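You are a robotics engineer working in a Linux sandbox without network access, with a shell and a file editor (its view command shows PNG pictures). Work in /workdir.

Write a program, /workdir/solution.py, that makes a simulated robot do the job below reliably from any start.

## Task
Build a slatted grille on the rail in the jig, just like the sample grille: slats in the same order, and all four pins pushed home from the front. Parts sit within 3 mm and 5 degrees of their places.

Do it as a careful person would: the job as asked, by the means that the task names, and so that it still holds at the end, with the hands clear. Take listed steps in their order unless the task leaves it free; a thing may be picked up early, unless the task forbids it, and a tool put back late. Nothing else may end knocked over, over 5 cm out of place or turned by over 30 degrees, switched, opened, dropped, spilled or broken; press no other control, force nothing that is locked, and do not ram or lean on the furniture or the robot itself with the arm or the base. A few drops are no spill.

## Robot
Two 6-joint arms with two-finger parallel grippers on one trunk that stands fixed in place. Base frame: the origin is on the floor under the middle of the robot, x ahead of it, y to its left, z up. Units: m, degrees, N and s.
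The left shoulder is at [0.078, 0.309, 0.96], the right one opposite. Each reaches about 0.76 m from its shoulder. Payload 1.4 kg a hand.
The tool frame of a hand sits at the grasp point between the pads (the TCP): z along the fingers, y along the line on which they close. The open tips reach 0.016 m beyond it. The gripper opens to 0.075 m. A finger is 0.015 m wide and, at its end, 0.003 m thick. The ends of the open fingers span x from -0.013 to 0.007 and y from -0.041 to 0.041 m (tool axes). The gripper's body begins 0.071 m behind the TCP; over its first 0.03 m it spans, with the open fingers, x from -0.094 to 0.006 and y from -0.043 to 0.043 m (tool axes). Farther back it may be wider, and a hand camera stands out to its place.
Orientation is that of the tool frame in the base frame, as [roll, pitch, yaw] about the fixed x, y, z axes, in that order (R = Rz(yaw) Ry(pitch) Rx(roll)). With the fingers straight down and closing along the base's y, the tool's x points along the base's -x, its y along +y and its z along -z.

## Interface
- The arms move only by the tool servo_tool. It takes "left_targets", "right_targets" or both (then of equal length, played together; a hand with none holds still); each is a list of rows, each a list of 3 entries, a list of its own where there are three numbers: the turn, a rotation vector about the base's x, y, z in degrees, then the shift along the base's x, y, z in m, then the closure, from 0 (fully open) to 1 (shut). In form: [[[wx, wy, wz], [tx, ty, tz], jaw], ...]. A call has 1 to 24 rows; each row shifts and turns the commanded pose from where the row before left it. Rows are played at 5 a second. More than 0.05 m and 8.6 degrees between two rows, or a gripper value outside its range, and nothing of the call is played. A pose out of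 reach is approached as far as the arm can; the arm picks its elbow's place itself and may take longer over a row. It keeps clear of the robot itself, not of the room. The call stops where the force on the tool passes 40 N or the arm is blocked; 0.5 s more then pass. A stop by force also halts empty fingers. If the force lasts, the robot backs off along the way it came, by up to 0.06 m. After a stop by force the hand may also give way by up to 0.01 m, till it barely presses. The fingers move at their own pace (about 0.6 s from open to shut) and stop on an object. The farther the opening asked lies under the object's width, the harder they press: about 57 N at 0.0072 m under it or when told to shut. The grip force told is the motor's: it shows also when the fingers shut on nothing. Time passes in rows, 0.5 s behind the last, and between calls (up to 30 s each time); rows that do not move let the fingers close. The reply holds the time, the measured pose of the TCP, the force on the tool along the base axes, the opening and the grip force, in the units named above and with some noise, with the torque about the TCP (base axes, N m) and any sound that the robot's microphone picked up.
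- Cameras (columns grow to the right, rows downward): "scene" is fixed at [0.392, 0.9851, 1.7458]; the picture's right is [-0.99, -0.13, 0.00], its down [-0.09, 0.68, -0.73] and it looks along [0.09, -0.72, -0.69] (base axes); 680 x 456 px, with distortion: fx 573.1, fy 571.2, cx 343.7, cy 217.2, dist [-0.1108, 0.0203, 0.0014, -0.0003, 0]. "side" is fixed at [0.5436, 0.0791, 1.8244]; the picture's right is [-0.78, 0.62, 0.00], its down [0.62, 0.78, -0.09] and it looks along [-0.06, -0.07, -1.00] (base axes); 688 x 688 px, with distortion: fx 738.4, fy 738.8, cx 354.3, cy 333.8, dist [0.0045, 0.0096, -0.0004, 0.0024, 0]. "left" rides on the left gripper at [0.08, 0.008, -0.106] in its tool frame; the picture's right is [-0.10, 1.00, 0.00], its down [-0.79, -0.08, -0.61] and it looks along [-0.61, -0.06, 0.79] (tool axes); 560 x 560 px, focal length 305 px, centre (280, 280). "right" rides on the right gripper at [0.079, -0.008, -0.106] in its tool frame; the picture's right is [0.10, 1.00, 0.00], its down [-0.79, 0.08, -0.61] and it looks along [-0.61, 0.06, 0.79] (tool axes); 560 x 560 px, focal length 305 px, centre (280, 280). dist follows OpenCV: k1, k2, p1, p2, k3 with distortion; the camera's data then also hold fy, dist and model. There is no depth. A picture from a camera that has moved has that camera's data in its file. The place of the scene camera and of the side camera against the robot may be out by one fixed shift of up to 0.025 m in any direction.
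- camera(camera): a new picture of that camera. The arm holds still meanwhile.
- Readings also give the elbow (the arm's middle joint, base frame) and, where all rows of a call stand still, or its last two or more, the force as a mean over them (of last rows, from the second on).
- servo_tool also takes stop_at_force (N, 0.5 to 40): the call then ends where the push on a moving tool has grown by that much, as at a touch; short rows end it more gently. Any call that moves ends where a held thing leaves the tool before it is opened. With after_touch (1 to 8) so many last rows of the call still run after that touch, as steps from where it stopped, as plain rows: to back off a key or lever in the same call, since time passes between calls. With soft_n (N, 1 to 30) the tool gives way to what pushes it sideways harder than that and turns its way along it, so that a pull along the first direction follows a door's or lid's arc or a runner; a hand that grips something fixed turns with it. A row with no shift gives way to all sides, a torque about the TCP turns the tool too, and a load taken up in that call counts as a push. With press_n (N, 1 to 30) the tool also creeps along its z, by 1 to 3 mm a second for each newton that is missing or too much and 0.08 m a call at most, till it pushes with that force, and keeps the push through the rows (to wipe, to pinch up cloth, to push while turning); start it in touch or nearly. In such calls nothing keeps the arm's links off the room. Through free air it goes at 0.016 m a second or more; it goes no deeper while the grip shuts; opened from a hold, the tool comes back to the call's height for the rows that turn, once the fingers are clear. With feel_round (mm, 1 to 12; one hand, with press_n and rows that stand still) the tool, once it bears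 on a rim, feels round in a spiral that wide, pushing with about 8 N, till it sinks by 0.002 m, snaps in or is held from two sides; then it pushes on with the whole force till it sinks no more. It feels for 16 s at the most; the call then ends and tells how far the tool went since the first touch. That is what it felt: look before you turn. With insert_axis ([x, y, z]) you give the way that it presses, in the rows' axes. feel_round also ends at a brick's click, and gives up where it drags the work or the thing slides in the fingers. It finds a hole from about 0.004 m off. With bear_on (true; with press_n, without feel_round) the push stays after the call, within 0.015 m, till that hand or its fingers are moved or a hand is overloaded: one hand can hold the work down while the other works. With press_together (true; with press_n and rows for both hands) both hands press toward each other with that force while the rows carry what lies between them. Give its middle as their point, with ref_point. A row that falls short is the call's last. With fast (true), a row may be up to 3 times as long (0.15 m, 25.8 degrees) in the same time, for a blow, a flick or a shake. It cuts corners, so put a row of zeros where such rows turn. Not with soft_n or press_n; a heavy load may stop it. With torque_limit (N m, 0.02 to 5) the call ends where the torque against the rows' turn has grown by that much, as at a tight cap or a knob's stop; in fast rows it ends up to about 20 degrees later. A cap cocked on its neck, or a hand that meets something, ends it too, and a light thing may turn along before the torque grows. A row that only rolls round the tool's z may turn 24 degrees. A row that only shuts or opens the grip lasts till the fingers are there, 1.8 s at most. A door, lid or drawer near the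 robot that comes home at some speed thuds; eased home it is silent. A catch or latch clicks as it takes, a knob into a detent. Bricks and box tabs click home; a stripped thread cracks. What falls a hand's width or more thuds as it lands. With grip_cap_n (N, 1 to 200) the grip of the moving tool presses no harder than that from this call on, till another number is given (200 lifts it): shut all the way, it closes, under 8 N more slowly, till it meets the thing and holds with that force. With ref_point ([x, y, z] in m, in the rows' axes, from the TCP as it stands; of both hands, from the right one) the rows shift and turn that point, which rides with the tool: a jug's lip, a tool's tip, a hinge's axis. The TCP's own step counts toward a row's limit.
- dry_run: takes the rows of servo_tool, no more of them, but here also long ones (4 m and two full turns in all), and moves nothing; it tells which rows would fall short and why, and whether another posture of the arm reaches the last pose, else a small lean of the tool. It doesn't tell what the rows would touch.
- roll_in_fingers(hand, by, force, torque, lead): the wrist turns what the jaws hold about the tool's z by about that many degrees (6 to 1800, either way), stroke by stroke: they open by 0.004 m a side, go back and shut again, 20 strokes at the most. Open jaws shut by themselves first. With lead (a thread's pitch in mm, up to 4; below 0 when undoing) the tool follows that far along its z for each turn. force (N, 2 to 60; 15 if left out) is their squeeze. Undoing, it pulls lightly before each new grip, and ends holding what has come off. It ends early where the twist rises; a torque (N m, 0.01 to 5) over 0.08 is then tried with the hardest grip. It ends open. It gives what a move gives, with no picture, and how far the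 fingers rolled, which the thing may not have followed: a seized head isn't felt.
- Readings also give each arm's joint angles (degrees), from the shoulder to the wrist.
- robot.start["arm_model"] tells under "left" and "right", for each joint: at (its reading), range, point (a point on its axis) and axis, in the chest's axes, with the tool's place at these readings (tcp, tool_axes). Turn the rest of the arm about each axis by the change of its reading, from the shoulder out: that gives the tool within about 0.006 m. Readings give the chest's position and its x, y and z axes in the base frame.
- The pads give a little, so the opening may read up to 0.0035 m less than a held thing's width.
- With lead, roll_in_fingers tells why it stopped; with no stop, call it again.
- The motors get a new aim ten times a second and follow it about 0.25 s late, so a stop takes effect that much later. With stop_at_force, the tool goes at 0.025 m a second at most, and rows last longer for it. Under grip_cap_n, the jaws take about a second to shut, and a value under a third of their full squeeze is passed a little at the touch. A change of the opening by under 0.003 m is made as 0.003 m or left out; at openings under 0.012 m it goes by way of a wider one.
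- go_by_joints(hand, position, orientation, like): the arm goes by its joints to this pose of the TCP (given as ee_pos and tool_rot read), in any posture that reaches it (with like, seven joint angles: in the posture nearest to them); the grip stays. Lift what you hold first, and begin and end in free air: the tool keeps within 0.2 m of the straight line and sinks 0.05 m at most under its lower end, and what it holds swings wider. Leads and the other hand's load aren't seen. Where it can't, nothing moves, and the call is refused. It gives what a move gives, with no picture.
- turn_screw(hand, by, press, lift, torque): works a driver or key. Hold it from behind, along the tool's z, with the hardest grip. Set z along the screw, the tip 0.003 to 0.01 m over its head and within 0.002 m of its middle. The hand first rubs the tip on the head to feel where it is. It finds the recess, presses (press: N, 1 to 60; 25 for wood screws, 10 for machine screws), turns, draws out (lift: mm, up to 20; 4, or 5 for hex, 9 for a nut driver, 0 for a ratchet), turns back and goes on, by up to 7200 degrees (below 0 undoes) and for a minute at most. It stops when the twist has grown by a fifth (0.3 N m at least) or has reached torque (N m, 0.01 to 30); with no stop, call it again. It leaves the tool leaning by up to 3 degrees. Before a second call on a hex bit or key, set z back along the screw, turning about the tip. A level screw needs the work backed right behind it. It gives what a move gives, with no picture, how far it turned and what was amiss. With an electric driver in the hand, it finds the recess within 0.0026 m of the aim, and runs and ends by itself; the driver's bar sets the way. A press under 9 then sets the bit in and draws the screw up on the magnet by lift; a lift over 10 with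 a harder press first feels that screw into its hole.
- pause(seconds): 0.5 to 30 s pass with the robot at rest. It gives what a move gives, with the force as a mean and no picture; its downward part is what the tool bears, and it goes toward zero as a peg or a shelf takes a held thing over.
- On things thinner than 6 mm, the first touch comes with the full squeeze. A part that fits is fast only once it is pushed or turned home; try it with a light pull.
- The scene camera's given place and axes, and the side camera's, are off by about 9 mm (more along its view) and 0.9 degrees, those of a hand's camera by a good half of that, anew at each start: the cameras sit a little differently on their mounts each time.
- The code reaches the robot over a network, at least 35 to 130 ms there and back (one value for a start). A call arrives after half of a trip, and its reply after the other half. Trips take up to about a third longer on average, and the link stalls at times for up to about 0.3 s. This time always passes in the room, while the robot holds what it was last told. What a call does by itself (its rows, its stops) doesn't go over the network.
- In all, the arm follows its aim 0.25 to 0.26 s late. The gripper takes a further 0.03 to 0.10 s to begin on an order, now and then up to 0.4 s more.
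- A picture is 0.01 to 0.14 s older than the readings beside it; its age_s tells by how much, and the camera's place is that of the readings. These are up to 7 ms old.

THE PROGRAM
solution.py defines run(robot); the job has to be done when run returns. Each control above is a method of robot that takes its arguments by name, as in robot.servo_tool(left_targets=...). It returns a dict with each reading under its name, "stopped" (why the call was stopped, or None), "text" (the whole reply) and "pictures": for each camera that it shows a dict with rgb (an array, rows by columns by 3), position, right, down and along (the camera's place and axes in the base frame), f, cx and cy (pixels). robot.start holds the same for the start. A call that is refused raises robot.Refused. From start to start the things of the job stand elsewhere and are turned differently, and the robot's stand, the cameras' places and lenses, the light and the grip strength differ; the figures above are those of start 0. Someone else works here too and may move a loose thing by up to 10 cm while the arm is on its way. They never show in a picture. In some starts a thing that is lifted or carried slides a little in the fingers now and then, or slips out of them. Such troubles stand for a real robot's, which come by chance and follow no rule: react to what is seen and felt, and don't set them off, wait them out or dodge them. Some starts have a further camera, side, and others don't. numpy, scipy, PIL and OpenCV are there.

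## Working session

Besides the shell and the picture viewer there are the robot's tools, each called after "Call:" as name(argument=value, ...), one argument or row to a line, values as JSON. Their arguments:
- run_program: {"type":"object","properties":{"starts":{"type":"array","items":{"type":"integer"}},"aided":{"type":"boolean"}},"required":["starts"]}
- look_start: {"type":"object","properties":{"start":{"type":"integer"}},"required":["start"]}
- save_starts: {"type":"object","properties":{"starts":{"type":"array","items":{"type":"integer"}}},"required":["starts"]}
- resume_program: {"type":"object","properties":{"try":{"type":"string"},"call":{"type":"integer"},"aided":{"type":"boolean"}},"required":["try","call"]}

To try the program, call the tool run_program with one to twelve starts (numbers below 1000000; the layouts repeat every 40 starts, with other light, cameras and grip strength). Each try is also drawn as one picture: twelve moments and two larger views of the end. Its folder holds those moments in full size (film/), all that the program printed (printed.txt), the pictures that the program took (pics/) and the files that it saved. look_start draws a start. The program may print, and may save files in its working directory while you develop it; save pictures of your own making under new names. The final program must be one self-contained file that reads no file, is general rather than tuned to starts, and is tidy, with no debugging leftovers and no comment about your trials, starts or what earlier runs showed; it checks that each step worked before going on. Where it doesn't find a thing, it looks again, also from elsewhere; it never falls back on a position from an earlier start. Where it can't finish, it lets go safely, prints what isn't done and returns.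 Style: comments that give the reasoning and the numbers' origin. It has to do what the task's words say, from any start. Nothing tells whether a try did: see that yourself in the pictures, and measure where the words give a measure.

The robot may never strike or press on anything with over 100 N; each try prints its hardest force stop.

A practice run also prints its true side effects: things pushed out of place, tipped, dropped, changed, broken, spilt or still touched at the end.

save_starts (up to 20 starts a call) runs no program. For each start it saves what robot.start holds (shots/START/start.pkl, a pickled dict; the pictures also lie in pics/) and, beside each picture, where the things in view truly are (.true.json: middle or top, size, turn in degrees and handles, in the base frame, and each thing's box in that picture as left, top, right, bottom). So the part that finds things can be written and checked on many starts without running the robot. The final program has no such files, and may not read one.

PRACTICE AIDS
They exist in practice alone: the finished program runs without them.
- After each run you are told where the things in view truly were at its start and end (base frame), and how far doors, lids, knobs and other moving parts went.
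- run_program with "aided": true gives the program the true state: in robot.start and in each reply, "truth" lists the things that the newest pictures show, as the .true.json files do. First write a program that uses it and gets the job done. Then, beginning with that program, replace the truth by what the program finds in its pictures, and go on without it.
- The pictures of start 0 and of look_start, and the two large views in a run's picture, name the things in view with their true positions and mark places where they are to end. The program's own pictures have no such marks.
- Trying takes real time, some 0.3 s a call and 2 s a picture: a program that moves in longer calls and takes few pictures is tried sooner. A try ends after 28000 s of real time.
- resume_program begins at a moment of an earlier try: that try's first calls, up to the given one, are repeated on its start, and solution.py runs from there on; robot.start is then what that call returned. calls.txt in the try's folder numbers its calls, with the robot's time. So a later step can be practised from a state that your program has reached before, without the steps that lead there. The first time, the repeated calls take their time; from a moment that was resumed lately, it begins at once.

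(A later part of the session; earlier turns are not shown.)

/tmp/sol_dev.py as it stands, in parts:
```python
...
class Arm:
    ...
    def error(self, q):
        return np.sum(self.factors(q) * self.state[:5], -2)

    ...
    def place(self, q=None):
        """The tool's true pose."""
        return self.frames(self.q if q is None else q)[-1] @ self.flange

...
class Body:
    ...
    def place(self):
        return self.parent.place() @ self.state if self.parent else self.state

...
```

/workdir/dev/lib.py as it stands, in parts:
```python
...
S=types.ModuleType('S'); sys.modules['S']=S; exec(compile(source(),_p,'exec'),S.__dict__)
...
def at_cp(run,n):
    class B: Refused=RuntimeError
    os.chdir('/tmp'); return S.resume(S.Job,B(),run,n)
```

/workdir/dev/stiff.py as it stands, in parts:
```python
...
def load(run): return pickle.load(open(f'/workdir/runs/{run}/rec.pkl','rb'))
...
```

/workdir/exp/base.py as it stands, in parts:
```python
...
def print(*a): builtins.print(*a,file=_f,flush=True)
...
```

```bash
cd /workdir && cat src/30_arm.py
```

```text
# ----------------------------------------------------------------------------
# The arms: their shapes, their kinematics, and how they differ from their readings
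# ----------------------------------------------------------------------------

TIP = np.array([(6.5, 0, 14.1), (-5.5, 0, 14.1)]) * MM  # the corners of a fingertip
PAD = 9 * MM * Z                                        # the middle of what it grips with


def finger_shape(side):
    """A finger in the tool frame of the shut hand: a wedge with its flat back to the camera.
    The outline of that back, (y, z) below, was measured in the pictures of both hands."""
    outline = [(1.4, 14.1), (6.1, -14.3), (21.4, -50.8), (23.1, -62)]
    far = [-5.5, -31.5, -82, -97]
    shape = Shape()
    for (y0, z0), (y1, z1), x0, x1 in zip(outline, outline[1:], far, far[1:]):
        shape.hull([(x, side * w, z) for y, z, back in ((y0, z0, x0), (y1, z1, x1))
                    for x in (6.5, back) for w in (0, y)], ROBOT)
        if z1 > -60:
            shape.line((6.5, side * y0, z0), (6.5, side * y1, z1), X, side * Y, ROBOT)
    return shape.bulk((7, -96), (-side * 38, side * 24), (-62, -76), ROBOT).done()


def palm_shape():
    """The gripper's plate and motors, and the camera on its rod, in the tool frame."""
    shape = Shape().bulk((7, -96), 48, (-69, -98), ROBOT)
    return shape.hull([(x - 44, y, z) for x, y in ring(33, 8) for z in (-98, -200)], ROBOT).done()


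FINGERS = {side: finger_shape(side) for side in (1, -1)}
PALM = palm_shape()
LENS = Shape().bulk((64, 106), 26, (-94, -138), ROBOT).bulk((-20, 70), 14, (-106, -126), ROBOT).done()
WRIST = Shape().bulk((-35, 40), 44, 38, ROBOT).bulk((10, 108), 35, (25, 85), ROBOT).done()
FOREARM, UPPER_ARM = (Shape().hull([(x, y, z) for y, z in ring(46, 8) for x in (start, 285)], ROBOT).done()
                      for start in (-45, 30))
FULL_OPENING = 75 * MM


def chain(root, lengths, q):
    """The six link frames. Each link runs along its x; all angles zero is stretched out ahead.
    The joints turn about z (shoulder), three times y, z (wrist) and x (roll)."""
    frames, T = [], root
    for axis, length, angle in zip("zyyyzx", (0, *lengths, 0), q):
        c, s = math.cos(angle), math.sin(angle)
        if axis == "y":
            step = [[c, 0, s, length], [0, 1, 0, 0], [-s, 0, c, 0], [0, 0, 0, 1]]
        elif axis == "z":
            step = [[c, -s, 0, length], [s, c, 0, 0], [0, 0, 1, 0], [0, 0, 0, 1]]
        else:
            step = [[1, 0, 0, length], [0, c, -s, 0], [0, s, c, 0], [0, 0, 0, 1]]
        T = T @ np.array(step)
        frames.append(T)
    return frames


def unchain(root, lengths, last):
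    """The angles that put the last link at the given pose(s). Within the joints' ranges there
    is one answer; out of reach, the elbow comes out straight."""
    T = inv(root) @ last
    x, y, z = np.moveaxis(T[..., :3, 3], -1, 0)
    swing = np.arctan2(y, x)
    c, s = np.cos(swing)[..., None], np.sin(swing)[..., None]
    ahead, aside = c * T[..., 0, :3] + s * T[..., 1, :3], c * T[..., 1, :3] - s * T[..., 0, :3]
    pitch = np.arctan2(-T[..., 2, 0], ahead[..., 0])
    offset, upper, fore, wrist = lengths
    out, down = np.hypot(x, y) - offset - wrist * np.cos(pitch), -z - wrist * np.sin(pitch)
    elbow = np.arccos(np.clip((out ** 2 + down ** 2 - upper ** 2 - fore ** 2) / (2 * upper * fore), -1, 1))
    lift = np.arctan2(down, out) - np.arctan2(fore * np.sin(elbow), upper + fore * np.cos(elbow))
    return np.stack([swing, lift, elbow, pitch - lift - elbow, np.arcsin(np.clip(aside[..., 0], -1, 1)),
                     np.arctan2(-aside[..., 2], aside[..., 1])], -1)


class Arm:
    """Joint angles q are always those of the readings; poses are the true ones unless they are
    called read. The difference is a table of errors, which the pictures keep improving."""

    OFFSET, SAG, FLOP, WANDER, PLAY, ROOT, MOUNT, JITTER = range(8)
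    # What to expect of each row before the first picture, from calibrations of these arms.
    SPREAD = np.array([
        np.array([.5, .8, .8, 2.5, 2.5, 2.5]) * DEG,      # each joint's zero
        np.array([0, .015, .015, .1, .25, .3]) * DEG,     # its give per N m of gravity
        np.array([0, 0, 0, .05, .06, .06]) * DEG,         # its backlash, as gravity takes that up
        np.array([.03, .03, .03, .05, .05, .05]) * DEG,   # what is left, changing with the posture
        np.array([.13, .02, .02, .05, .05, .06]) * DEG,   # loose backlash, changing with any move
        np.r_[[6 * MM] * 3, [0.4 * DEG] * 3],             # where the arm is bolted on
        np.r_[4 * MM, 4 * MM, 7 * MM, [0.45 * DEG] * 3],  # the camera on its mount
        np.array([.25, .25, .25, 0, 0, .3]) * MM])        # each picture's own shift; last, the opening
    USUAL = np.zeros_like(SPREAD)
    USUAL[[SAG, FLOP, ROOT]] = np.array([[0, .042, .03, .38, .55, .2], [0, 0, 0, .13, .1, .08],
                                         [0, 0, 0, 0, -0.9, 0]]) * DEG
    SURPRISE = np.array([.4, .4, .4, .8, .8, .8]) * DEG  # what is left at the worst
    EASY = np.array([0, -50, 80, 20, 0, 0]) * DEG       # the middle of the working postures
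    STIFFNESS = np.array([80, 80, 80, 10, 10, 10])      # N m per radian, from the force readings
    LEVERS = np.array([0.6, 0.6, 0.45, 0.25, 0.2, 0.13])  # most that the hand moves per radian, m

    def __init__(self, name, start, belief):
        self.name, self.side = name, 1 if name == "left" else -1
        model = start["arm_model"][name]
        used = np.any(model["axis"], axis=1)
        axes, points = np.array(model["axis"])[used], np.add(model["point"], start["chest position"])[used]
        tool = from_axes(np.add(model["tcp"], start["chest position"]), model["tool_axes"])
        wrist = points[4] + axes[4] * np.dot(points[5] - points[4], axes[4])
        self.root = pose([*points[0, :2], points[1, 2]])
        self.lengths = np.linalg.norm(np.diff([self.root[:3, 3], *points[1:4], wrist], axis=0), axis=1)
        self.flange = spin(Y, 90) @ pose(-at(inv(tool), wrist))
        self.q = self.angles(tool)
        signs = np.sign(np.sum(self.axes(chain(self.root, self.lengths, self.q)) * axes, 1))
        travel = (np.array(model["range"]) - np.array(model["at"])[:, None])[used] * DEG
        self.low, self.high = np.sort(self.q[:, None] + signs[:, None] * travel).T
        self.low[2] = 24 * DEG  # with the elbow straighter, the hand strays from its readings
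        self.parked = np.array([self.side * 15, -115, 95, 75, 0, 0]) * DEG  # drawn back, high and aside
        self.command = self.first = self.read_pose(start)
        self.mount = inv(self.first) @ camera_pose(start["pictures"][name])
        self.sums = 0.1 * np.eye(3, 5)  # the normal equations of take_picture()
        self.width = self.opening = start[name + "_gripper_width"]
        self.held = None
        # How far the joints settle from their commands here, and how far those lie beyond, to push.
        self.droop = self.lean = np.zeros(6)
        self.belief = belief
        self.index = belief.add(self, self.SPREAD.size).reshape(self.SPREAD.shape)
        self.forget()

    def forget(self):
        self.state, self.sighted = self.USUAL.copy(), False
        self.belief.loosen(self.index.ravel(), np.diag(self.SPREAD.ravel() ** 2), keep=0)

    def read_pose(self, reply):
        turn = Rotation.from_euler("xyz", reply[self.name + "_tool_rot"], degrees=True)
        return pose(reply[self.name + "_ee_pos"], turn.as_matrix())

    def angles(self, read):
        return unchain(self.root, self.lengths, read @ inv(self.flange))

    def as_read(self, q):
        return chain(self.root, self.lengths, q)[-1] @ self.flange

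    @staticmethod
    def axes(frames):
        return np.array([T[:3, column] for T, column in zip(frames, (2, 1, 1, 1, 2, 0))])

    def factors(self, q):
        """What each row of joint errors is multiplied by. The gravity torques are those of
        links of 1.2 and 1 kg and a wrist and hand of 1.5 kg; only their proportions matter."""
        _, lift, elbow, bend, yaw, roll = np.moveaxis(q, -1, 0)
        pitch = lift + elbow + bend
        factors = np.ones(q.shape[:-1] + (5, 6))
        torque = factors[..., self.SAG, :]
        torque[..., 5] = 0.06 * (np.cos(pitch) * np.sin(roll) - np.sin(pitch) * np.sin(yaw) * np.cos(roll))
        torque[..., 4] = -0.5 * np.sin(pitch) * np.sin(yaw)
        torque[..., 3] = np.cos(pitch) * (1.07 + 0.5 * np.cos(yaw)) + 0.23 * np.sin(pitch)
        torque[..., 2] = torque[..., 3] + 5.1 * np.cos(lift + elbow)
        torque[..., 1] = torque[..., 2] + 8.2 * np.cos(lift)
        factors[..., self.FLOP, :] = np.tanh(torque / 0.1)
        return factors

    def error(self, q):
        return np.sum(self.factors(q) * self.state[:5], -2)

    def build(self):
        return nudged(self.root, self.state[self.ROOT]), self.lengths

    def frames(self, q):
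        return chain(*self.build(), q + self.error(q))

    def place(self, q=None):
        """The tool's true pose."""
        return self.frames(self.q if q is None else q)[-1] @ self.flange

    def aim(self):
        """The true pose that the tool was last sent to."""
        return self.place(self.angles(self.command) + self.droop - self.lean)

    def leaning(self, point, force):
        """How far the commands must lie beyond the joints for a force at a point."""
        frames = self.frames(self.q)
        levers = point - np.array(frames)[:, :3, 3]
        return np.sum(self.axes(frames) * np.cross(levers, force), 1) / self.STIFFNESS

    def solve(self, tool):
        """The angles for true pose(s) of the tool; see room() for whether they can be reached."""
        q = true = unchain(*self.build(), tool @ inv(self.flange))
        for _ in range(3):
            q = true - self.error(q)
        return q

    def room(self, q):
        """The least angle left to a joint's end, by the readings or in truth."""
        true = q + self.error(q)
        return np.minimum(np.minimum(q, true) - self.low, self.high - np.maximum(q, true)).min(-1)

    def lens(self):
        """The camera's true pose in the tool frame."""
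        return nudged(self.mount, self.state[self.MOUNT]) @ pose(self.state[self.JITTER, :3])

    def derivative(self, size):
        """The tool's twist by each unknown of the belief."""
        frames = self.frames(self.q)
        back = inv(frames[-1] @ self.flange)
        frames = [back @ T for T in frames]
        axes = self.axes(frames)
        joints = np.c_[np.cross([T[:3, 3] for T in frames], axes), axes].T
        own = np.zeros((6,) + self.state.shape)
        own[:, :5] = joints[:, None] * self.factors(self.q)
        own[:, self.ROOT] = adjoint(back @ self.build()[0])
        full = np.zeros((6, size))
        full[:, self.index] = own
        return full

    corrected = staticmethod(np.add)

    def take(self, reply):
        self.moved_to(self.read_pose(reply))
        self.width = reply[self.name + "_gripper_width"]

    def take_picture(self, data):
        """The camera's place is a newer reading than the last reply's. But the replies are off it by a
        fixed shift and turn in the base frame, which the mount took in at the first pose; those are fitted."""
        read, last = camera_pose(data) @ inv(self.mount), self.as_read(self.q)
        effect = read[:3, :3] @ self.first[:3, :3].T - np.eye(3)
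        self.sums = self.sums + effect.T @ np.c_[effect, (read - last)[:3, 3], rotvec(read[:3, :3] @ last[:3, :3].T)]
        shift, turn = np.transpose(effect @ np.linalg.solve(self.sums[:, :3], self.sums[:, 3:]))
        self.moved_to(pose(read[:3, 3] - shift, rot(-turn) @ read[:3, :3]))

    def moved_to(self, read):
        """Takes a new reading. What the error table doesn't model fades with the way gone."""
        q = self.angles(read)
        way = np.abs(q - self.q).max() / DEG
        for row, keep in ((self.WANDER, np.exp(-way / 40)), (self.PLAY, np.exp(-way)), (self.JITTER, 0)):
            self.state[row] *= keep
            self.belief.loosen(self.index[row], np.diag((1 - keep ** 2) * self.SPREAD[row] ** 2), keep)
        self.q = q

    def shapes(self, q, width):
        """From the fingers back to the upper arm."""
        frames = self.frames(q)
        return hand_shapes(frames[-1] @ self.flange, width) \
            + [(WRIST, frames[3]), (FOREARM, frames[2]), (UPPER_ARM, frames[1])]

    def clearance(self, space, q, enough, width=None):
        """The arm's least gap to a space and to its own upper arm. Without a width for the
        fingers, the hand is taken as it is, with what it holds."""
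        *shapes, (_, upper) = self.shapes(q, self.width if width is None else width)
        tool = shapes[2][1]
        if width is None and self.held:
            shapes.append((self.held.shape, tool @ self.held.state))
        return space.clearance(shapes, min(enough, UPPER_ARM.solids[0].distance(LENS.corners, inv(upper) @ tool)))


def hand_shapes(tool, width):
    return [(FINGERS[side], tool @ pose(Y * side * width / 2)) for side in (1, -1)] \
        + [(PALM, tool), (LENS, tool)]


def camera_pose(data):
    return from_axes(data["position"], [data["right"], data["down"], data["along"]])
```

```bash
cd /workdir && cat > /tmp/t.py <<'E'
from lib import *
np.set_printoptions(precision=3,suppress=True,linewidth=200)
st,rec=pickle.load(open('/workdir/runs/035_start10/rec.pkl','rb'))
for n,name,k,r in rec:
    if 139<=n<=151 and name!='camera': print(n,r['right_ee_pos'],r['right_joint angles'],r['right_elbow'], 'L',r['left_ee_pos'])
print(st['arm_model']['right']['range'])
for n in (143,144,146,148,150):
    c=at_cp('035_start10',n); a=c.arms[1]; print(n,(a.q/S.DEG).round(),a.low/S.DEG,a.high/S.DEG,c.jig.place()[:3,3], a.error(a.q)/S.DEG)
E
cp /tmp/t.py dev/t.py; ./py dev/t.py
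```

```text
140 [0.5378, -0.0274, 1.0044] [41.6, 24.6, 0.0, 103.9, -24.4, 131.4, -5.8] [0.1571, -0.2141, 1.2] L [0.3013, 0.3641, 1.0659]
141 [0.5382, -0.0267, 1.0056] [41.6, 24.6, 0.0, 104.0, -25.0, 131.5, -5.9] [0.1571, -0.2141, 1.2] L [0.3012, 0.3641, 1.0659]
142 [0.5384, -0.0272, 1.0054] [41.6, 24.6, 0.0, 104.0, -25.0, 131.5, -5.8] [0.1571, -0.2141, 1.2] L [0.3012, 0.3641, 1.0659]
143 [0.5446, -0.0085, 0.9869] [41.6, 28.6, 0.0, 107.6, -38.7, 130.8, 7.9] [0.1691, -0.203, 1.1922] L [0.3012, 0.3643, 1.0659]
144 [0.6117, -0.143, 0.9039] [11.8, 36.9, 0.0, 86.0, 11.3, 88.8, 57.5] [0.2348, -0.2631, 1.1711] L [0.3012, 0.3643, 1.0659]
145 [0.6058, -0.1419, 0.909] [11.8, 36.5, 0.0, 84.6, 15.0, 88.0, 57.4] [0.2329, -0.2639, 1.1719] L [0.3013, 0.3644, 1.0659]
146 [0.5195, -0.0053, 0.9846] [46.0, 27.9, 0.0, 105.3, -29.4, 143.1, 15.4] [0.16, -0.1969, 1.1931] L [0.3013, 0.3644, 1.0659]
147 [0.5091, -0.0012, 0.9818] [46.5, 25.9, 0.0, 103.7, -19.2, 140.5, 17.3] [0.1531, -0.2021, 1.197] L [0.3013, 0.3644, 1.0659]
148 [0.4862, -0.1254, 0.8366] [13.4, 35.7, 0.0, 95.3, 26.6, 75.4, 42.3] [0.2286, -0.2599, 1.1739] L [0.3013, 0.3645, 1.0658]
149 [0.4859, -0.1429, 0.8497] [11.5, 29.6, 0.0, 103.4, 19.4, 76.3, 44.3] [0.2071, -0.2701, 1.19] L [0.3012, 0.3645, 1.0658]
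150 [0.4074, -0.0769, 1.0828] [26.7, 8.0, 0.0, 78.7, 63.3, 90.0, 78.6] [0.1111, -0.274, 1.2209] L [0.3012, 0.3645, 1.0658]
151 [0.2931, -0.0273, 0.9598] [42.1, -1.0, 0.0, 114.6, 39.8, 88.2, 67.1] [0.0708, -0.2902, 1.2239] L [0.3012, 0.3646, 1.0658]
[[-148.0, 173.0], [-88.0, 118.0], [0.0, 0.0], [2.0, 175.0], [-88.0, 88.0], [2.0, 178.0], [-118.0, 118.0]]
143 [ 42. -61.  94. -25. -41.   8.] [-147.999 -177.996   24.     -74.233  -88.004 -118.001] [173.001  28.004 161.234 101.767  87.996 117.999] [ 0.545 -0.084  0.74 ] [ 0.11   0.127  0.383  0.565 -1.534 -0.533]
144 [ 12. -53.  72.  25.   1.  58.] [-147.999 -177.996   24.     -74.233  -88.004 -118.001] [173.001  28.004 161.234 101.767  87.996 117.999] [ 0.545 -0.084  0.74 ] [ 0.111  0.195  0.391  0.523 -1.567 -0.507]
146 [ 46. -62.  91. -16. -53.  15.] [-147.999 -177.996   24.     -74.233  -88.004 -118.001] [173.001  28.004 161.234 101.767  87.996 117.999] [ 0.545 -0.084  0.74 ] [ 0.111  0.124  0.384  0.546 -1.503 -0.517]
148 [ 13. -54.  82.  40.  15.  42.] [-147.999 -177.996   24.     -74.233  -88.004 -118.001] [173.001  28.004 161.234 101.767  87.996 117.999] [ 0.545 -0.084  0.74 ] [ 0.111  0.147  0.371  0.414 -1.624 -0.542]
150 [ 27. -82.  65.  77.  -0.  79.] [-147.999 -177.996   24.     -74.233  -88.004 -118.001] [173.001  28.004 161.234 101.767  87.996 117.999] [ 0.545 -0.084  0.74 ] [ 0.111 -0.014  0.384  0.454 -1.56  -0.513]
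```

```bash
cd /workdir && cat src/80_grasp.py
```

```text
# ----------------------------------------------------------------------------
# Grasps
# ----------------------------------------------------------------------------

class Grasp:
    """A hold on a part, in the part's frame. The hand comes along the way, tilted about the line
    on which it closes, until its leading corner is at the depth past the part's origin."""

    def __init__(self, kind, way, closing, depth, along, tilt):
        turn = np.transpose([np.cross(closing, way), closing, way]) @ rot(Y * tilt * DEG)
        pad = turn @ PAD
        sideways = Y * along * MM - pad + way * (pad @ way)
        self.tool = pose(sideways + way * (depth - (TIP @ turn.T @ way).max()), turn)
        self.way, self.span = way, norm(girth(kind, self.tool))
        self.cost = (tilt / 40) ** 2 + abs(along) / 80


def girth(kind, tool):
    """The way from one pad to the other through a part, for a pose of the tool on it."""
    if kind is PIN:
        return unit(tool[:3, 1] * (1, 1, 0)) * (12.4 if tool[2, 3] > 0 else 5.6) * MM
    return 2 * kind.half * max((X, -X, Z, -Z), key=lambda face: tool[:3, 1] @ face)


def bar_grasps(kind, ways, closings, alongs, tilts):
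    """The tips go 4 mm past a slat's far face, and 18 mm onto anything deeper."""
    return [Grasp(kind, way, closing, min(abs(kind.half @ way) + 4 * MM, 18 * MM - abs(kind.half @ way)), *rest)
            for way, closing, *rest in itertools.product(ways, closings, alongs, tilts)]


@functools.cache
def fitting_grasps(kind):
    """Grasps from the grille's front, where the hand has room all the way down between the stiles."""
    if kind is PIN:
        return [Grasp(kind, -Z, Y, -1.5 * MM, 0, tilt) for tilt in range(-75, 76, 5)]
    alongs = range(-30, 31, 10) if kind is STILE else (-12, 0, 12)
    return bar_grasps(kind, [X], [Z, -Z], alongs, (-45, -30, -18, -9, 0, 9, 18, 30, 45))


@functools.cache
def passing_grasps(kind):
    """Grasps that leave a bar's middle or a pin's head free for the other hand."""
    if kind is PIN:
        return [Grasp(kind, Z, Y, -6 * MM, 0, tilt) for tilt in (0, 20, -20, 40, -40)]
    alongs, tilts = (-80, -62, -45, 45, 62, 80), range(-50, 51, 10)
    alongs = [along for along in alongs if abs(along) * MM < kind.half[1] - 0.015]
    return bar_grasps(kind, [X], [Z, -Z], alongs, tilts) + bar_grasps(kind, [Z, -Z], [X], alongs, tilts)


@functools.cache
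def meeting_places():
    """Poses of a part before the jig; about one in a hundred suits a given pair of grasps."""
    random, count = np.random.default_rng(0), 80000
    return poses(random.uniform((-0.26, -0.16, 0.05), (-0.06, 0.16, 0.3), (count, 3)),
                 Rotation.random(count, random).as_rotvec())


class Hands(Survey):
    """Picks parts up and passes them from hand to hand."""

    HOVER = 30 * MM   # from where a hand goes straight in, and to where it comes straight out
    SPARE = 16 * MM   # how much wider than a part the fingers open
    PASSING = 2.5     # what a hand-over costs, against grasps and postures

    def strain(self, arm, q):
        """A cost for postures that reach across the robot or come near the joints' ends;
        infinite beyond the room kept there."""
        room = arm.room(q)
        cost = (2 * self.ROOM / np.maximum(room, self.ROOM)) ** 2 + (q[..., 0] / (60 * DEG)) ** 4
        return np.where(room > self.ROOM, cost, np.inf)

    @staticmethod
    def cramp(arm, space, postures):
        """A cost for an arm that comes near things behind its fingers; infinite under 7 mm."""
        gap = 30 * MM
        for q in postures:
            gap = space.clearance(arm.shapes(q, 0)[2:-1], gap)
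            if gap < 7 * MM:
                return np.inf
        return 30 * MM / gap - 1

    def fittings(self, part, courses, arms, grasps=None):
        """Ways to hold a part so that an arm can lead it through the stations of a course: (cost, arm,
        grasp, the stations turned to suit, the course's side). Courses go by the side of the end that
        goes in first, or 0; the other hand's camera sees that end best on its own side."""
        grasps = grasps or fitting_grasps(part.kind)
        found = []
        for arm, (side, stations) in itertools.product(arms, courses.items()):
            stations = np.array(stations)[None] @ part.kind.same[:, None]
            space = self.space(arm, alone=True, without=[part])
            for grasp in grasps:
                postures = arm.solve(self.jig.place() @ stations @ grasp.tool)
                costs = grasp.cost + self.strain(arm, postures).max(1) + 2 * (side == arm.side)
                if part.kind is PIN:  # to fix its tip, the two cameras must see it from different sides
                    lenses = stations[:, 0, :3, :3] @ unit((grasp.tool @ arm.mount)[:3, 3])
                    costs += 3 * ramp(-arm.side * lenses[:, 1], 0, 1)
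                for i in cheapest(costs):
                    cost = costs[i] + self.cramp(arm, space, postures[i])
                    if cost < np.inf and all(arm.clearance(space, q, 2 * MM, grasp.span + 4 * MM) > MM
                                             for q in postures[i]):
                        found.append((cost, arm, grasp, stations[i], side))
                        break
        return sorted(found, key=lambda entry: entry[0])

    def picks(self, part, arm, grasps, skews=((0, 0, 0),), most=1):
        """Ways to pick a part up: (cost, arm, grasp, the tool's poses on the part and before it, the
        opening). A skewed hand (degrees about the part's axes) turns the part to its pads as it shuts."""
        T, space = part.place(), self.space(arm, alone=True, without=[part])
        below = part.parent if part.parent in self.racks + [self.block] else None
        floor = at(below.place(), below.shape.corners)[:, 2].max() if below else at(T, part.shape.corners)[:, 2].min()
        # What lies is taken from above, and a bar that leans on something from any side.
        leans = part.kind is not PIN and abs(T[2, 1]) > 0.4
        options = [(grasp, same, skew) for grasp in grasps for same in part.kind.same
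                   if (T @ same)[2, :3] @ (grasp.tool[:3, 2] if part.kind is PIN else grasp.way) < leans - 0.6
                   for skew in skews]
        if not options:
            return []
        holds = np.array([same @ grasp.tool for grasp, same, _ in options])
        turns = np.array([skew for _, _, skew in options]) * DEG
        pivots = holds[:, :3, 3] * Y
        tools = T @ poses(pivots, turns) @ poses(-pivots, np.zeros(3)) @ holds
        spans = np.array([grasp.span for grasp, _, _ in options])
        openings = np.minimum(spans + self.SPARE + 0.04 * np.linalg.norm(turns, axis=1), FULL_OPENING)
        lowest = carried(tools, TIP)[..., 2].min(1) - np.abs(tools[:, 2, 1]) * (openings / 2 + 2 * MM)
        tools[:, 2, 3] += np.maximum(0, floor + (MM if below else 3 * MM if part.parent else 0) - lowest)
        ways = np.array([(T @ same)[:3, :3] @ grasp.way if leans else -Z for grasp, same, _ in options])
        tools = np.stack([tools, poses(-ways * self.HOVER, np.zeros(3)) @ tools], 1)
        postures = arm.solve(tools)
        costs = [grasp.cost for grasp, _, _ in options] + self.strain(arm, postures).max(1) \
            + 14 * np.linalg.norm(turns, axis=1)
        found = []
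        for i in cheapest(costs)[:600]:
            cost = costs[i] + self.cramp(arm, space, postures[i]) if len(found) < most else np.inf
            if cost < np.inf and arm.clearance(space, postures[i, 1], 0.008, openings[i]) >= 0.008 \
                    and space.clearance(arm.shapes(postures[i, 0], openings[i])[:2], MM, bench=0) > -0.5 * MM:
                found.append((cost, arm, options[i][0], inv(T) @ tools[i], openings[i]))
        return found

    def meeting(self, part, giver, held, grasp, then):
        """Where the giver, holding the part with its tool at held, can offer it to the other
        hand's grasp: low over the clear bench before the jig, and near the posture that the taker
        goes to then. Gives a cost and the part's pose, or None."""
        taker, opening = self.other(giver), grasp.span + self.SPARE
        hands = Space(hand_shapes(held, norm(girth(part.kind, held)) + self.SPARE))
        close = (5 if part.kind is PIN else 12) * MM
        if hands.clearance(hand_shapes(grasp.tool, opening), close, bench=-1) < close \
                or norm((held - grasp.tool)[:3, 3]) < 0.025:
            return None
        x, y, z = meeting_places()[:, :3, 3].T
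        costs = 50 * np.maximum(0, -0.14 - x) + 12 * np.abs(y) + 15 * z
        places, postures = self.jig.place() @ meeting_places(), []
        for arm, tool, away, near in ((giver, held, held[:3, 2], giver.q), (taker, grasp.tool, grasp.way, then)):
            likely = arm.room(arm.angles(places @ tool)) > self.ROOM
            places, costs, postures = places[likely], costs[likely], [q[likely] for q in postures]
            postures.append(arm.solve(places[:, None] @ np.array([tool, shifted(tool, -away * self.HOVER)])))
            costs += self.strain(arm, postures[-1]).max(1) + stride(postures[-1][:, 0], near)
        space = self.space(giver, alone=True, without=[part])
        for i in cheapest(costs)[:150]:
            if space.clearance([(part.shape, places[i])], 0.02) >= 0.02 and all(
                    arm.clearance(space, q, 0.02, opening) >= 0.02
                    for arm, own in zip((giver, taker), postures) for q in own[i]):
                mine, yours = ([arm.shapes(q, opening) for q in own[i]] for arm, own in zip((giver, taker), postures))
                if all(Space(a).clearance(b, gap) >= gap for a, b, gap in (
                        (mine[0], yours[1], 0.012), (mine[1], yours[0], 0.012), (mine[0][2:], yours[0][2:], 0.012),
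                        (mine[0], yours[0][4:], 0.03), (mine[0][4:], yours[0], 0.03))):
                    return costs[i], places[i]
        return None

    def handings(self, part, giver, held, takes):
        """Ways to pass a part on into one of the takes, each a (cost, grasp, posture to go on to)."""
        for (cost, grasp, then), same in itertools.product(takes, part.kind.same):
            found = self.meeting(part, giver, inv(same) @ held, grasp, then)
            if found:
                yield cost + found[0], same, grasp, found[1]

    # --- acting

    def clasp(self, arm, part):
        """Shuts the hand on a part, which turns flat to the pads. Tells whether it is there."""
        self.grip(arm, 0)
        T = inv(arm.place()) @ part.place()
        through = girth(part.kind, inv(T))
        if abs(arm.width + MM - norm(through)) > 3.2 * MM:
            return False
        nearest = at(T, at(inv(T), TIP.mean(0)) * (Z if part.kind is PIN else Y))
        turn = rotvec(Rotation.align_vectors([Y], [T[:3, :3] @ unit(through)])[0].as_matrix())
        T = shifted(turned(T, turn, nearest), -Y * nearest)
        turns = (3, 8, 1) if part.kind is PIN else (1.5, 1.5, 1)  # a round head pivots easily
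        arm.held = part.put(arm.place() @ T, doubt((1.5, 0.3, 1.5), turns, inv(T) @ pose(PAD)), arm)
        return True

    def confirm(self, shots, part, slack, gain=0.15):
        """How well the shots show the part: where it was believed to be, or else within the slack if
        it fits better there by the gain. A fit alone may stick with one edge on the part's next one."""
        def agreement(unseen):
            seen = np.array([shot.seen[part] for shot in shots])
            return seen @ [shot.agreement[part] for shot in shots] / (seen.sum() + unseen)

        if agreement(0.5) < 0.75 or any(shot.seen[part] > 3 and shot.agreement[part] < 0.92 - gain for shot in shots):
            was, scan = part.place(), Scan([self.freeze(shot, without=[part]) for shot in shots])
            twists = self.random.multivariate_normal(np.zeros(6), slack, 3000) * np.repeat([0.5, 1, 1], 1000)[:, None]
            tries = was @ poses(twists[:, :3], twists[:, 3:])
            starts = [was, *tries[np.argsort(-scan.outlined(part.shape, tries, 3 * MM))[:5]]]
            fits = [polish(shots, part.kind, T, slack / 4) for T in starts]
            # Far off, a fit may do well only because much of the part would be hidden there.
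            best, T = max(((score - 3 * norm((T - was)[:3, 3]), T) for T, score, _ in fits), key=lambda fit: fit[0])
            if best > max(0.55, agreement(1.5) + gain) or agreement(0.5) < 0.75: log("  confirm", part.kind.name, round(agreement(1.5), 2), round(best, 2), mmdeg(twist_between(was, T)))  #DBG
            if best > max(0.55, agreement(1.5) + gain):
                part.put(T, slack / 25, part.parent)
                for shot in shots:
                    self.learn(shot)
        return agreement(0.5)

    def check_hold(self, arm, *shots):
        """Measures afresh how the part sits in the fingers, where it may have slid or turned.
        The shots are the other hand's; the hand's own camera sees little of a turn between the pads."""
        part = arm.held
        pads = inv(part.state) @ pose(PAD)
        part.loosen(doubt((1, 0.2, 1), (0.5, 3 if part.kind is PIN else 1, 0.5), pads))
        slack, gain = doubt((6, 0.5, 6), (1, 8, 1), pads), 0.1 if part.kind is PIN or not shots else 0.035
        if self.confirm([self.look(arm), *map(self.learn, shots)], part, slack, gain) < 0.45:
            eye = self.view(at(part.place(), part.kind.rough.corners), 0.2, (-0.3, -arm.side, 0.7), 50, of=[part])
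            if self.confirm([self.look(eye), self.look(arm)], part, 6 * slack) < 0.35:
                raise Trouble(f"the {part.kind.name} can't be made out in the fingers")

    def hover_over(self, part, arm, tool, before, opening):
        """Brings the hand before its pose on the part, and looks whether that still lies there."""
        arm.opening = opening
        self.make_way(arm, [arm.solve(part.place() @ tool)])
        self.travel(arm, arm.solve(part.place() @ before))
        slack = doubt((2, 2, 0.2), (0.5, 0.5, 1), level(part.place()))
        part.loosen(slack)
        if self.confirm([self.look(arm)], part, 4 * slack) < 0.5:
            self.lose(part)

    def pick(self, part, arm, tools, opening):
        self.hover_over(part, arm, *tools, opening)
        tool, before = part.place() @ tools
        self.settle(arm, tool, 0.55)
        if not self.clasp(arm, part):
            self.grip(arm, opening)
            self.glide(arm, before, 5 * MM)
            self.lose(part)
        self.glide(arm, shifted(arm.aim(), Z * self.HOVER), 5 * MM)
        self.check_hold(arm)

    def hand_over(self, part, grasp, place):
        giver = part.parent
        taker, opening = self.other(giver), grasp.span + self.SPARE
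        before = shifted(grasp.tool, -grasp.way * self.HOVER)
        self.park(taker)
        self.travel(giver, giver.solve(place @ inv(part.state)))
        taker.opening = opening
        self.travel(taker, taker.solve(part.place() @ before))
        self.settle(taker, part.place() @ before)
        self.check_hold(giver, self.shoot(taker))
        self.settle(taker, part.place() @ grasp.tool, 0.55)
        if not self.clasp(taker, part):
            self.grip(taker, opening)
            self.glide(taker, part.place() @ before)
            raise Trouble(f"the {taker.name} hand missed the {part.kind.name}")
        self.let_go(giver, self.SPARE)
        self.check_hold(taker, self.shoot(giver))

    def let_go(self, arm, spare, way=None):
        """Opens the fingers by the spare width and draws the hand back."""
        arm.held = None
        self.grip(arm, arm.width + spare)
        self.glide(arm, shifted(arm.aim(), -(arm.aim()[:3, 2] if way is None else way) * self.HOVER), 6 * MM)

    def fingertips(self, spot, way, count):
        """Many poses of a shut hand that points roughly along the way, with the leading corner of
        its tip at the spot. Gives them and their slants from the way."""
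        tools = poses(spot, Rotation.random(count, self.random).as_rotvec())
        tools = tools[tools[:, :3, 2] @ way > 0.35]
        corner = np.clip(4 * tools[:, :3, 0] @ way, -1, 1)
        tools = tools @ poses(np.outer(corner, TIP[1] - TIP[0]) / 2 - TIP.mean(0), np.zeros(3))
        return tools, np.arccos(tools[:, :3, 2] @ way)

    @staticmethod
    def remoteness(arm, part, places):
        """How far off a bar's better end is for a grasp. Across the arm's way it needs a hand that
        points straight down, which reaches 0.11 m less far than one at 45 degrees. 0.4 m is near enough."""
        ends = (carried(places, np.outer((1, -1), Y) * (part.kind.half[1] - 0.02)) - arm.root[:3, 3]) * (1, 1, 0)
        across = np.abs(np.cross(unit(ends), places[:, None, :3, 1])[..., 2])
        return np.maximum((np.linalg.norm(ends, axis=2) + 0.11 * across).min(1), 0.4)

    def drags(self, part, arm):
        """Ways to drag a bar over the bench with shut fingers, which go beside an end, over its far edge,
        or else press on its top: (cost, arm, the tool's first and last pose, the bar's last pose, press)."""
        T, corners = part.place(), at(part.place(), part.shape.corners)
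        tools, slant = self.fingertips(np.zeros(3), -Z, 300000)
        along, heading, length, raised, behind = self.random.uniform(
            (-1, -np.pi, 0.04, 0, 0.005), (1, np.pi, 0.12, 1, 0.03), (len(tools), 5)).T
        way, across = np.c_[np.cos(heading), np.sin(heading), 0 * heading], unit(np.cross(T[:3, 1], Z))
        atop, ahead, half = behind < 0.01, np.outer(np.sign(way @ across), across), np.ptp(corners @ across) / 2
        along = np.where(atop, 0.06 * along, np.sign(along) * (part.kind.half[1] - 0.02) - 0.025 * along)
        grab = at(T, np.outer(along, Y))
        tools[:, :3, 3] += (grab - ahead * (~atop * (half + behind))[:, None]) * (1, 1, 0) + Z * (corners[:, 2].min() + 5 * MM)
        likely = (atop | (np.abs(way @ across) > 0.75)) & (arm.room(arm.angles(tools)) > 0)
        tools, slant, along, length, raised, way, ahead, grab, atop = (
            a[likely] for a in (tools, slant, along, length, raised, way, ahead, grab, atop))
        fingers = carried(tools, np.vstack([shape.solids[0].probes for shape in FINGERS.values()])) - grab[:, None]
        over = np.einsum("hnj,hj->hn", fingers, ahead) > -half
        lift = np.max(over * (np.abs(T[2, :3:2]) @ part.kind.half[::2] - fingers[..., 2]), 1)
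        tools[:, 2, 3] += lift
        # The hand gets steeper as it goes, and the bar turns about its centre of percussion.
        tips, pull = carried(tools, TIP).mean(1), way * length[:, None]
        lasts = poses(tips + pull, 0.5 * raised[:, None] * np.cross(tools[:, :3, 2], -Z)) \
            @ poses(-tips, np.zeros(3)) @ tools
        lever = np.outer(along + part.kind.half[1] ** 2 / 3 / along, T[:3, 1])
        places = poses(grab + pull, np.cross(unit(lever), unit(lever + pull)) * Z) @ poses(-grab, np.zeros(3)) @ T
        path = np.stack([tools, lasts, shifted(tools, Z * self.HOVER), shifted(lasts, Z * self.HOVER)], 1)
        postures = arm.solve(path)
        costs = self.remoteness(arm, part, places) / 0.015 + np.where(atop, 6, (lift / 0.01) ** 2) + slant \
            + self.strain(arm, postures).max(1) / 2
        space = self.space(arm, alone=True, without=[part])
        for i in cheapest(costs)[:12000]:
            if space.clearance([(part.shape, place) for place in between(T, places[i], (1, 0.6))], 0.015, 0) >= 0.015 \
                    and all(space.clearance(arm.shapes(q, 0)[:2], 0.006, 0) >= 0.006
                            and space.clearance(arm.shapes(q, 0)[2:-1], 0.01) >= 0.01
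                            for q in (*postures[i], postures[i, :2].mean(0))):
                yield costs[i], arm, tools[i], lasts[i], places[i], 2.5 * atop[i]

    def draw_near(self, part):
        """Swings a bar that can't be grasped as it lies. Dragged by an end, it slides round before
        it can tip over."""
        options = [] if part.parent or part.kind is PIN else [
            drag for arm in self.arms for drag in itertools.islice(self.drags(part, arm), 1)]
        if not options:
            raise Trouble(f"no way to pick up the {part.kind.name}")
        cost, arm, first, last, place, press = min(options, key=lambda option: option[0])
        log("DRAG", arm.name, press, first[:3, 2].round(2), first[:3, 3].round(3), last[:3, 3].round(3), place[:3, 3].round(3), place[:2, 1].round(2))  #DBG
        before, first, last, place = inv(part.place()) @ np.array([shifted(first, Z * self.HOVER), first, last, place])
        self.hover_over(part, arm, first, before, 0)
        first, last, place = part.place() @ np.array([first, last, place])
        self.settle(arm, shifted(first, 3 * MM * Z))
        self.glide(arm, shifted(first, -3 * MM * Z), 2 * MM)
        rows = np.arange(-3, apart(first, last) / (4 * MM))
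        self.slide(arm, shifted(between(first, last, ramp(rows, 0, rows[-1])), -3 * MM * Z), 0,
                   np.outer(ramp(rows, -4, 0), arm.leaning(first[:3, 3], -press * Z)))
        self.glide(arm, shifted(between(last, first, [0.06])[0], Z * self.HOVER))
        part.put(place, doubt(0, 0)).known = False
        self.find_again(part)
        if not part.known:
            self.lose(part)

    def put_down(self, part):
        """Lays a held part on the clear bench before the jig."""
        arm, count = part.parent, 400
        spots = poses(self.random.uniform((-0.19, -0.1, 3 * MM), (-0.07, 0.1, 3 * MM), (count, 3)),
                      np.outer(self.random.uniform(-np.pi, np.pi, count), Z))
        rests = [pose(17 * MM * Z)] if part.kind is PIN else [
            rest @ side for rest in part.kind.rests for side in (UPRIGHT, UPSIDE_DOWN)]
        places = np.vstack([self.jig.place() @ spots @ rest for rest in rests])
        tools = places @ inv(part.state)
        postures = arm.solve(np.stack([tools, shifted(tools, Z * self.HOVER)], 1))
        space = self.space(arm, alone=True)
        for i in cheapest(self.strain(arm, postures).max(1) + 3 * tools[:, 2, 2]):
            *shapes, _ = arm.shapes(postures[i, 0], arm.width + self.SPARE)
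            if space.clearance(shapes[:2] + [(part.shape, places[i])], 0.02, bench=0) >= 0.02 \
                    and space.clearance(shapes[2:], 0.01) >= 0.01:
                self.travel(arm, postures[i, 1])
                self.glide(arm, tools[i], 4 * MM)
                part.put(places[i], doubt(0, 0)).known = False  # it may topple as the fingers open
                return self.let_go(arm, self.SPARE, -Z)
        raise Trouble(f"no room to put down the {part.kind.name}")

    def best_pick(self, part, fittings):
        """A pick in a fitting grasp, or else in one from which the part can be passed on, or None."""
        limit = fittings[0][0] + self.PASSING
        options = [(cost + pick[0], *pick[1:]) for cost, arm, grasp, *_ in fittings if cost < limit
                   for pick in self.picks(part, arm, [grasp])]
        for grasps in (fitting_grasps(PIN), passing_grasps(PIN)) if part.kind is PIN else ():
            options = options or [pick for arm in self.arms for pick in self.picks(part, arm, grasps)]
        if options or part.kind is PIN:
            return min(options, key=lambda pick: pick[0], default=None)
        picks = self.passing_picks(part)
        return next((pick for choice in (0, 1) for pick in picks if any(
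            self.handings(part, pick[1], pick[2].tool, self.takes(part, fittings, pick[1])[choice][:12]))), None)

    def passing_picks(self, part):
        """A bar's picks by an end, the best first. A slot or a groove lets it rock, but not turn."""
        skews = [(0, y, z) for y in range(-20, 21, 10) for z in range(-30, 31, 15)] if part.parent is None \
            else [(0, y, 0) for y in range(-14, 15, 7)]
        return sorted((pick for arm in self.arms if not arm.held
                       for pick in self.picks(part, arm, passing_grasps(part.kind), skews, 12)), key=lambda pick: pick[0])

    def take_up(self, part, fittings):
        for _ in range(4):
            best = self.best_pick(part, fittings)
            if best:
                cost, arm, _, tools, opening = best
                log("PICK", part.kind.name, arm.name, round(cost, 1), mmdeg(twist_between(np.eye(4), tools[0])), (arm.solve(part.place() @ tools[0]) / DEG).round())  #DBG
                return self.pick(part, arm, tools, opening)
            self.draw_near(part)
        raise Trouble(f"the {part.kind.name} stays out of reach")

    def fetch(self, part, courses):
        """Gets the part into a hand that can lead it along one of the courses. Gives that one's side."""
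        fittings = self.fittings(part, courses, self.arms)
        if not fittings:
            raise Stuck(f"neither hand can reach the {part.kind.name}'s place")
        if part.parent not in self.arms:
            self.take_up(part, fittings)
        for _ in range(5):
            usual, same = min(itertools.product(fitting_grasps(part.kind), part.kind.same),
                              key=lambda pair: apart(inv(part.state @ pair[1]), pair[0].tool))
            actual = copy.copy(usual)
            actual.tool = inv(part.state @ same)
            if actual.tool[:3, 1] @ usual.tool[:3, 1] > 0.9 and norm((actual.tool - usual.tool)[:3, 3]) < 0.015:
                best = min((cost for cost, arm, *_ in fittings if arm is part.parent), default=0)
                for cost, _, _, stations, side in self.fittings(part, courses, [part.parent], [actual]):
                    if cost < best + self.PASSING + 1:
                        part.rename(same @ inv(stations[0]) @ courses[side][0])
                        log("HELD", part.parent.name, side, round(cost, 1))  #DBG
                        return side
            self.pass_on(part, self.takes(part, fittings, part.parent))
        raise Trouble(f"no good hold on the {part.kind.name}")

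    def takes(self, part, fittings, giver):
        """The other hand's two choices: fitting grasps, and grasps to hand the part back from."""
        return ([(cost, grasp, arm.solve(self.jig.place() @ stations[0] @ grasp.tool))
                 for cost, arm, grasp, stations, _ in fittings if arm is not giver],
                sorted(((grasp.cost, grasp, Arm.EASY) for grasp in passing_grasps(part.kind) if grasp.cost < 1.2),
                       key=lambda take: take[0]))

    def pass_on(self, part, choices):
        giver = part.parent
        for choice in choices:
            options = list(itertools.islice(self.handings(part, giver, inv(part.state), choice), 8))
            if options:
                cost, same, grasp, place = min(options, key=lambda option: option[0])
                part.rename(same)
                log("PASS", round(cost, 1), place[:3, 3].round(2), place[:3, 1].round(1), grasp.tool[:3, 2].round(1), round(grasp.tool[1, 3] / MM), (giver.solve(place @ inv(part.state)) / DEG).round(), (self.other(giver).solve(place @ grasp.tool) / DEG).round())  #DBG
                return self.hand_over(part, grasp, place)
        raise Trouble(f"no way to pass the {part.kind.name} to the other hand")


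def cheapest(costs):
    """The numbers of the finite costs, from the least up."""
    return np.argsort(costs)[:np.isfinite(costs).sum()]
```

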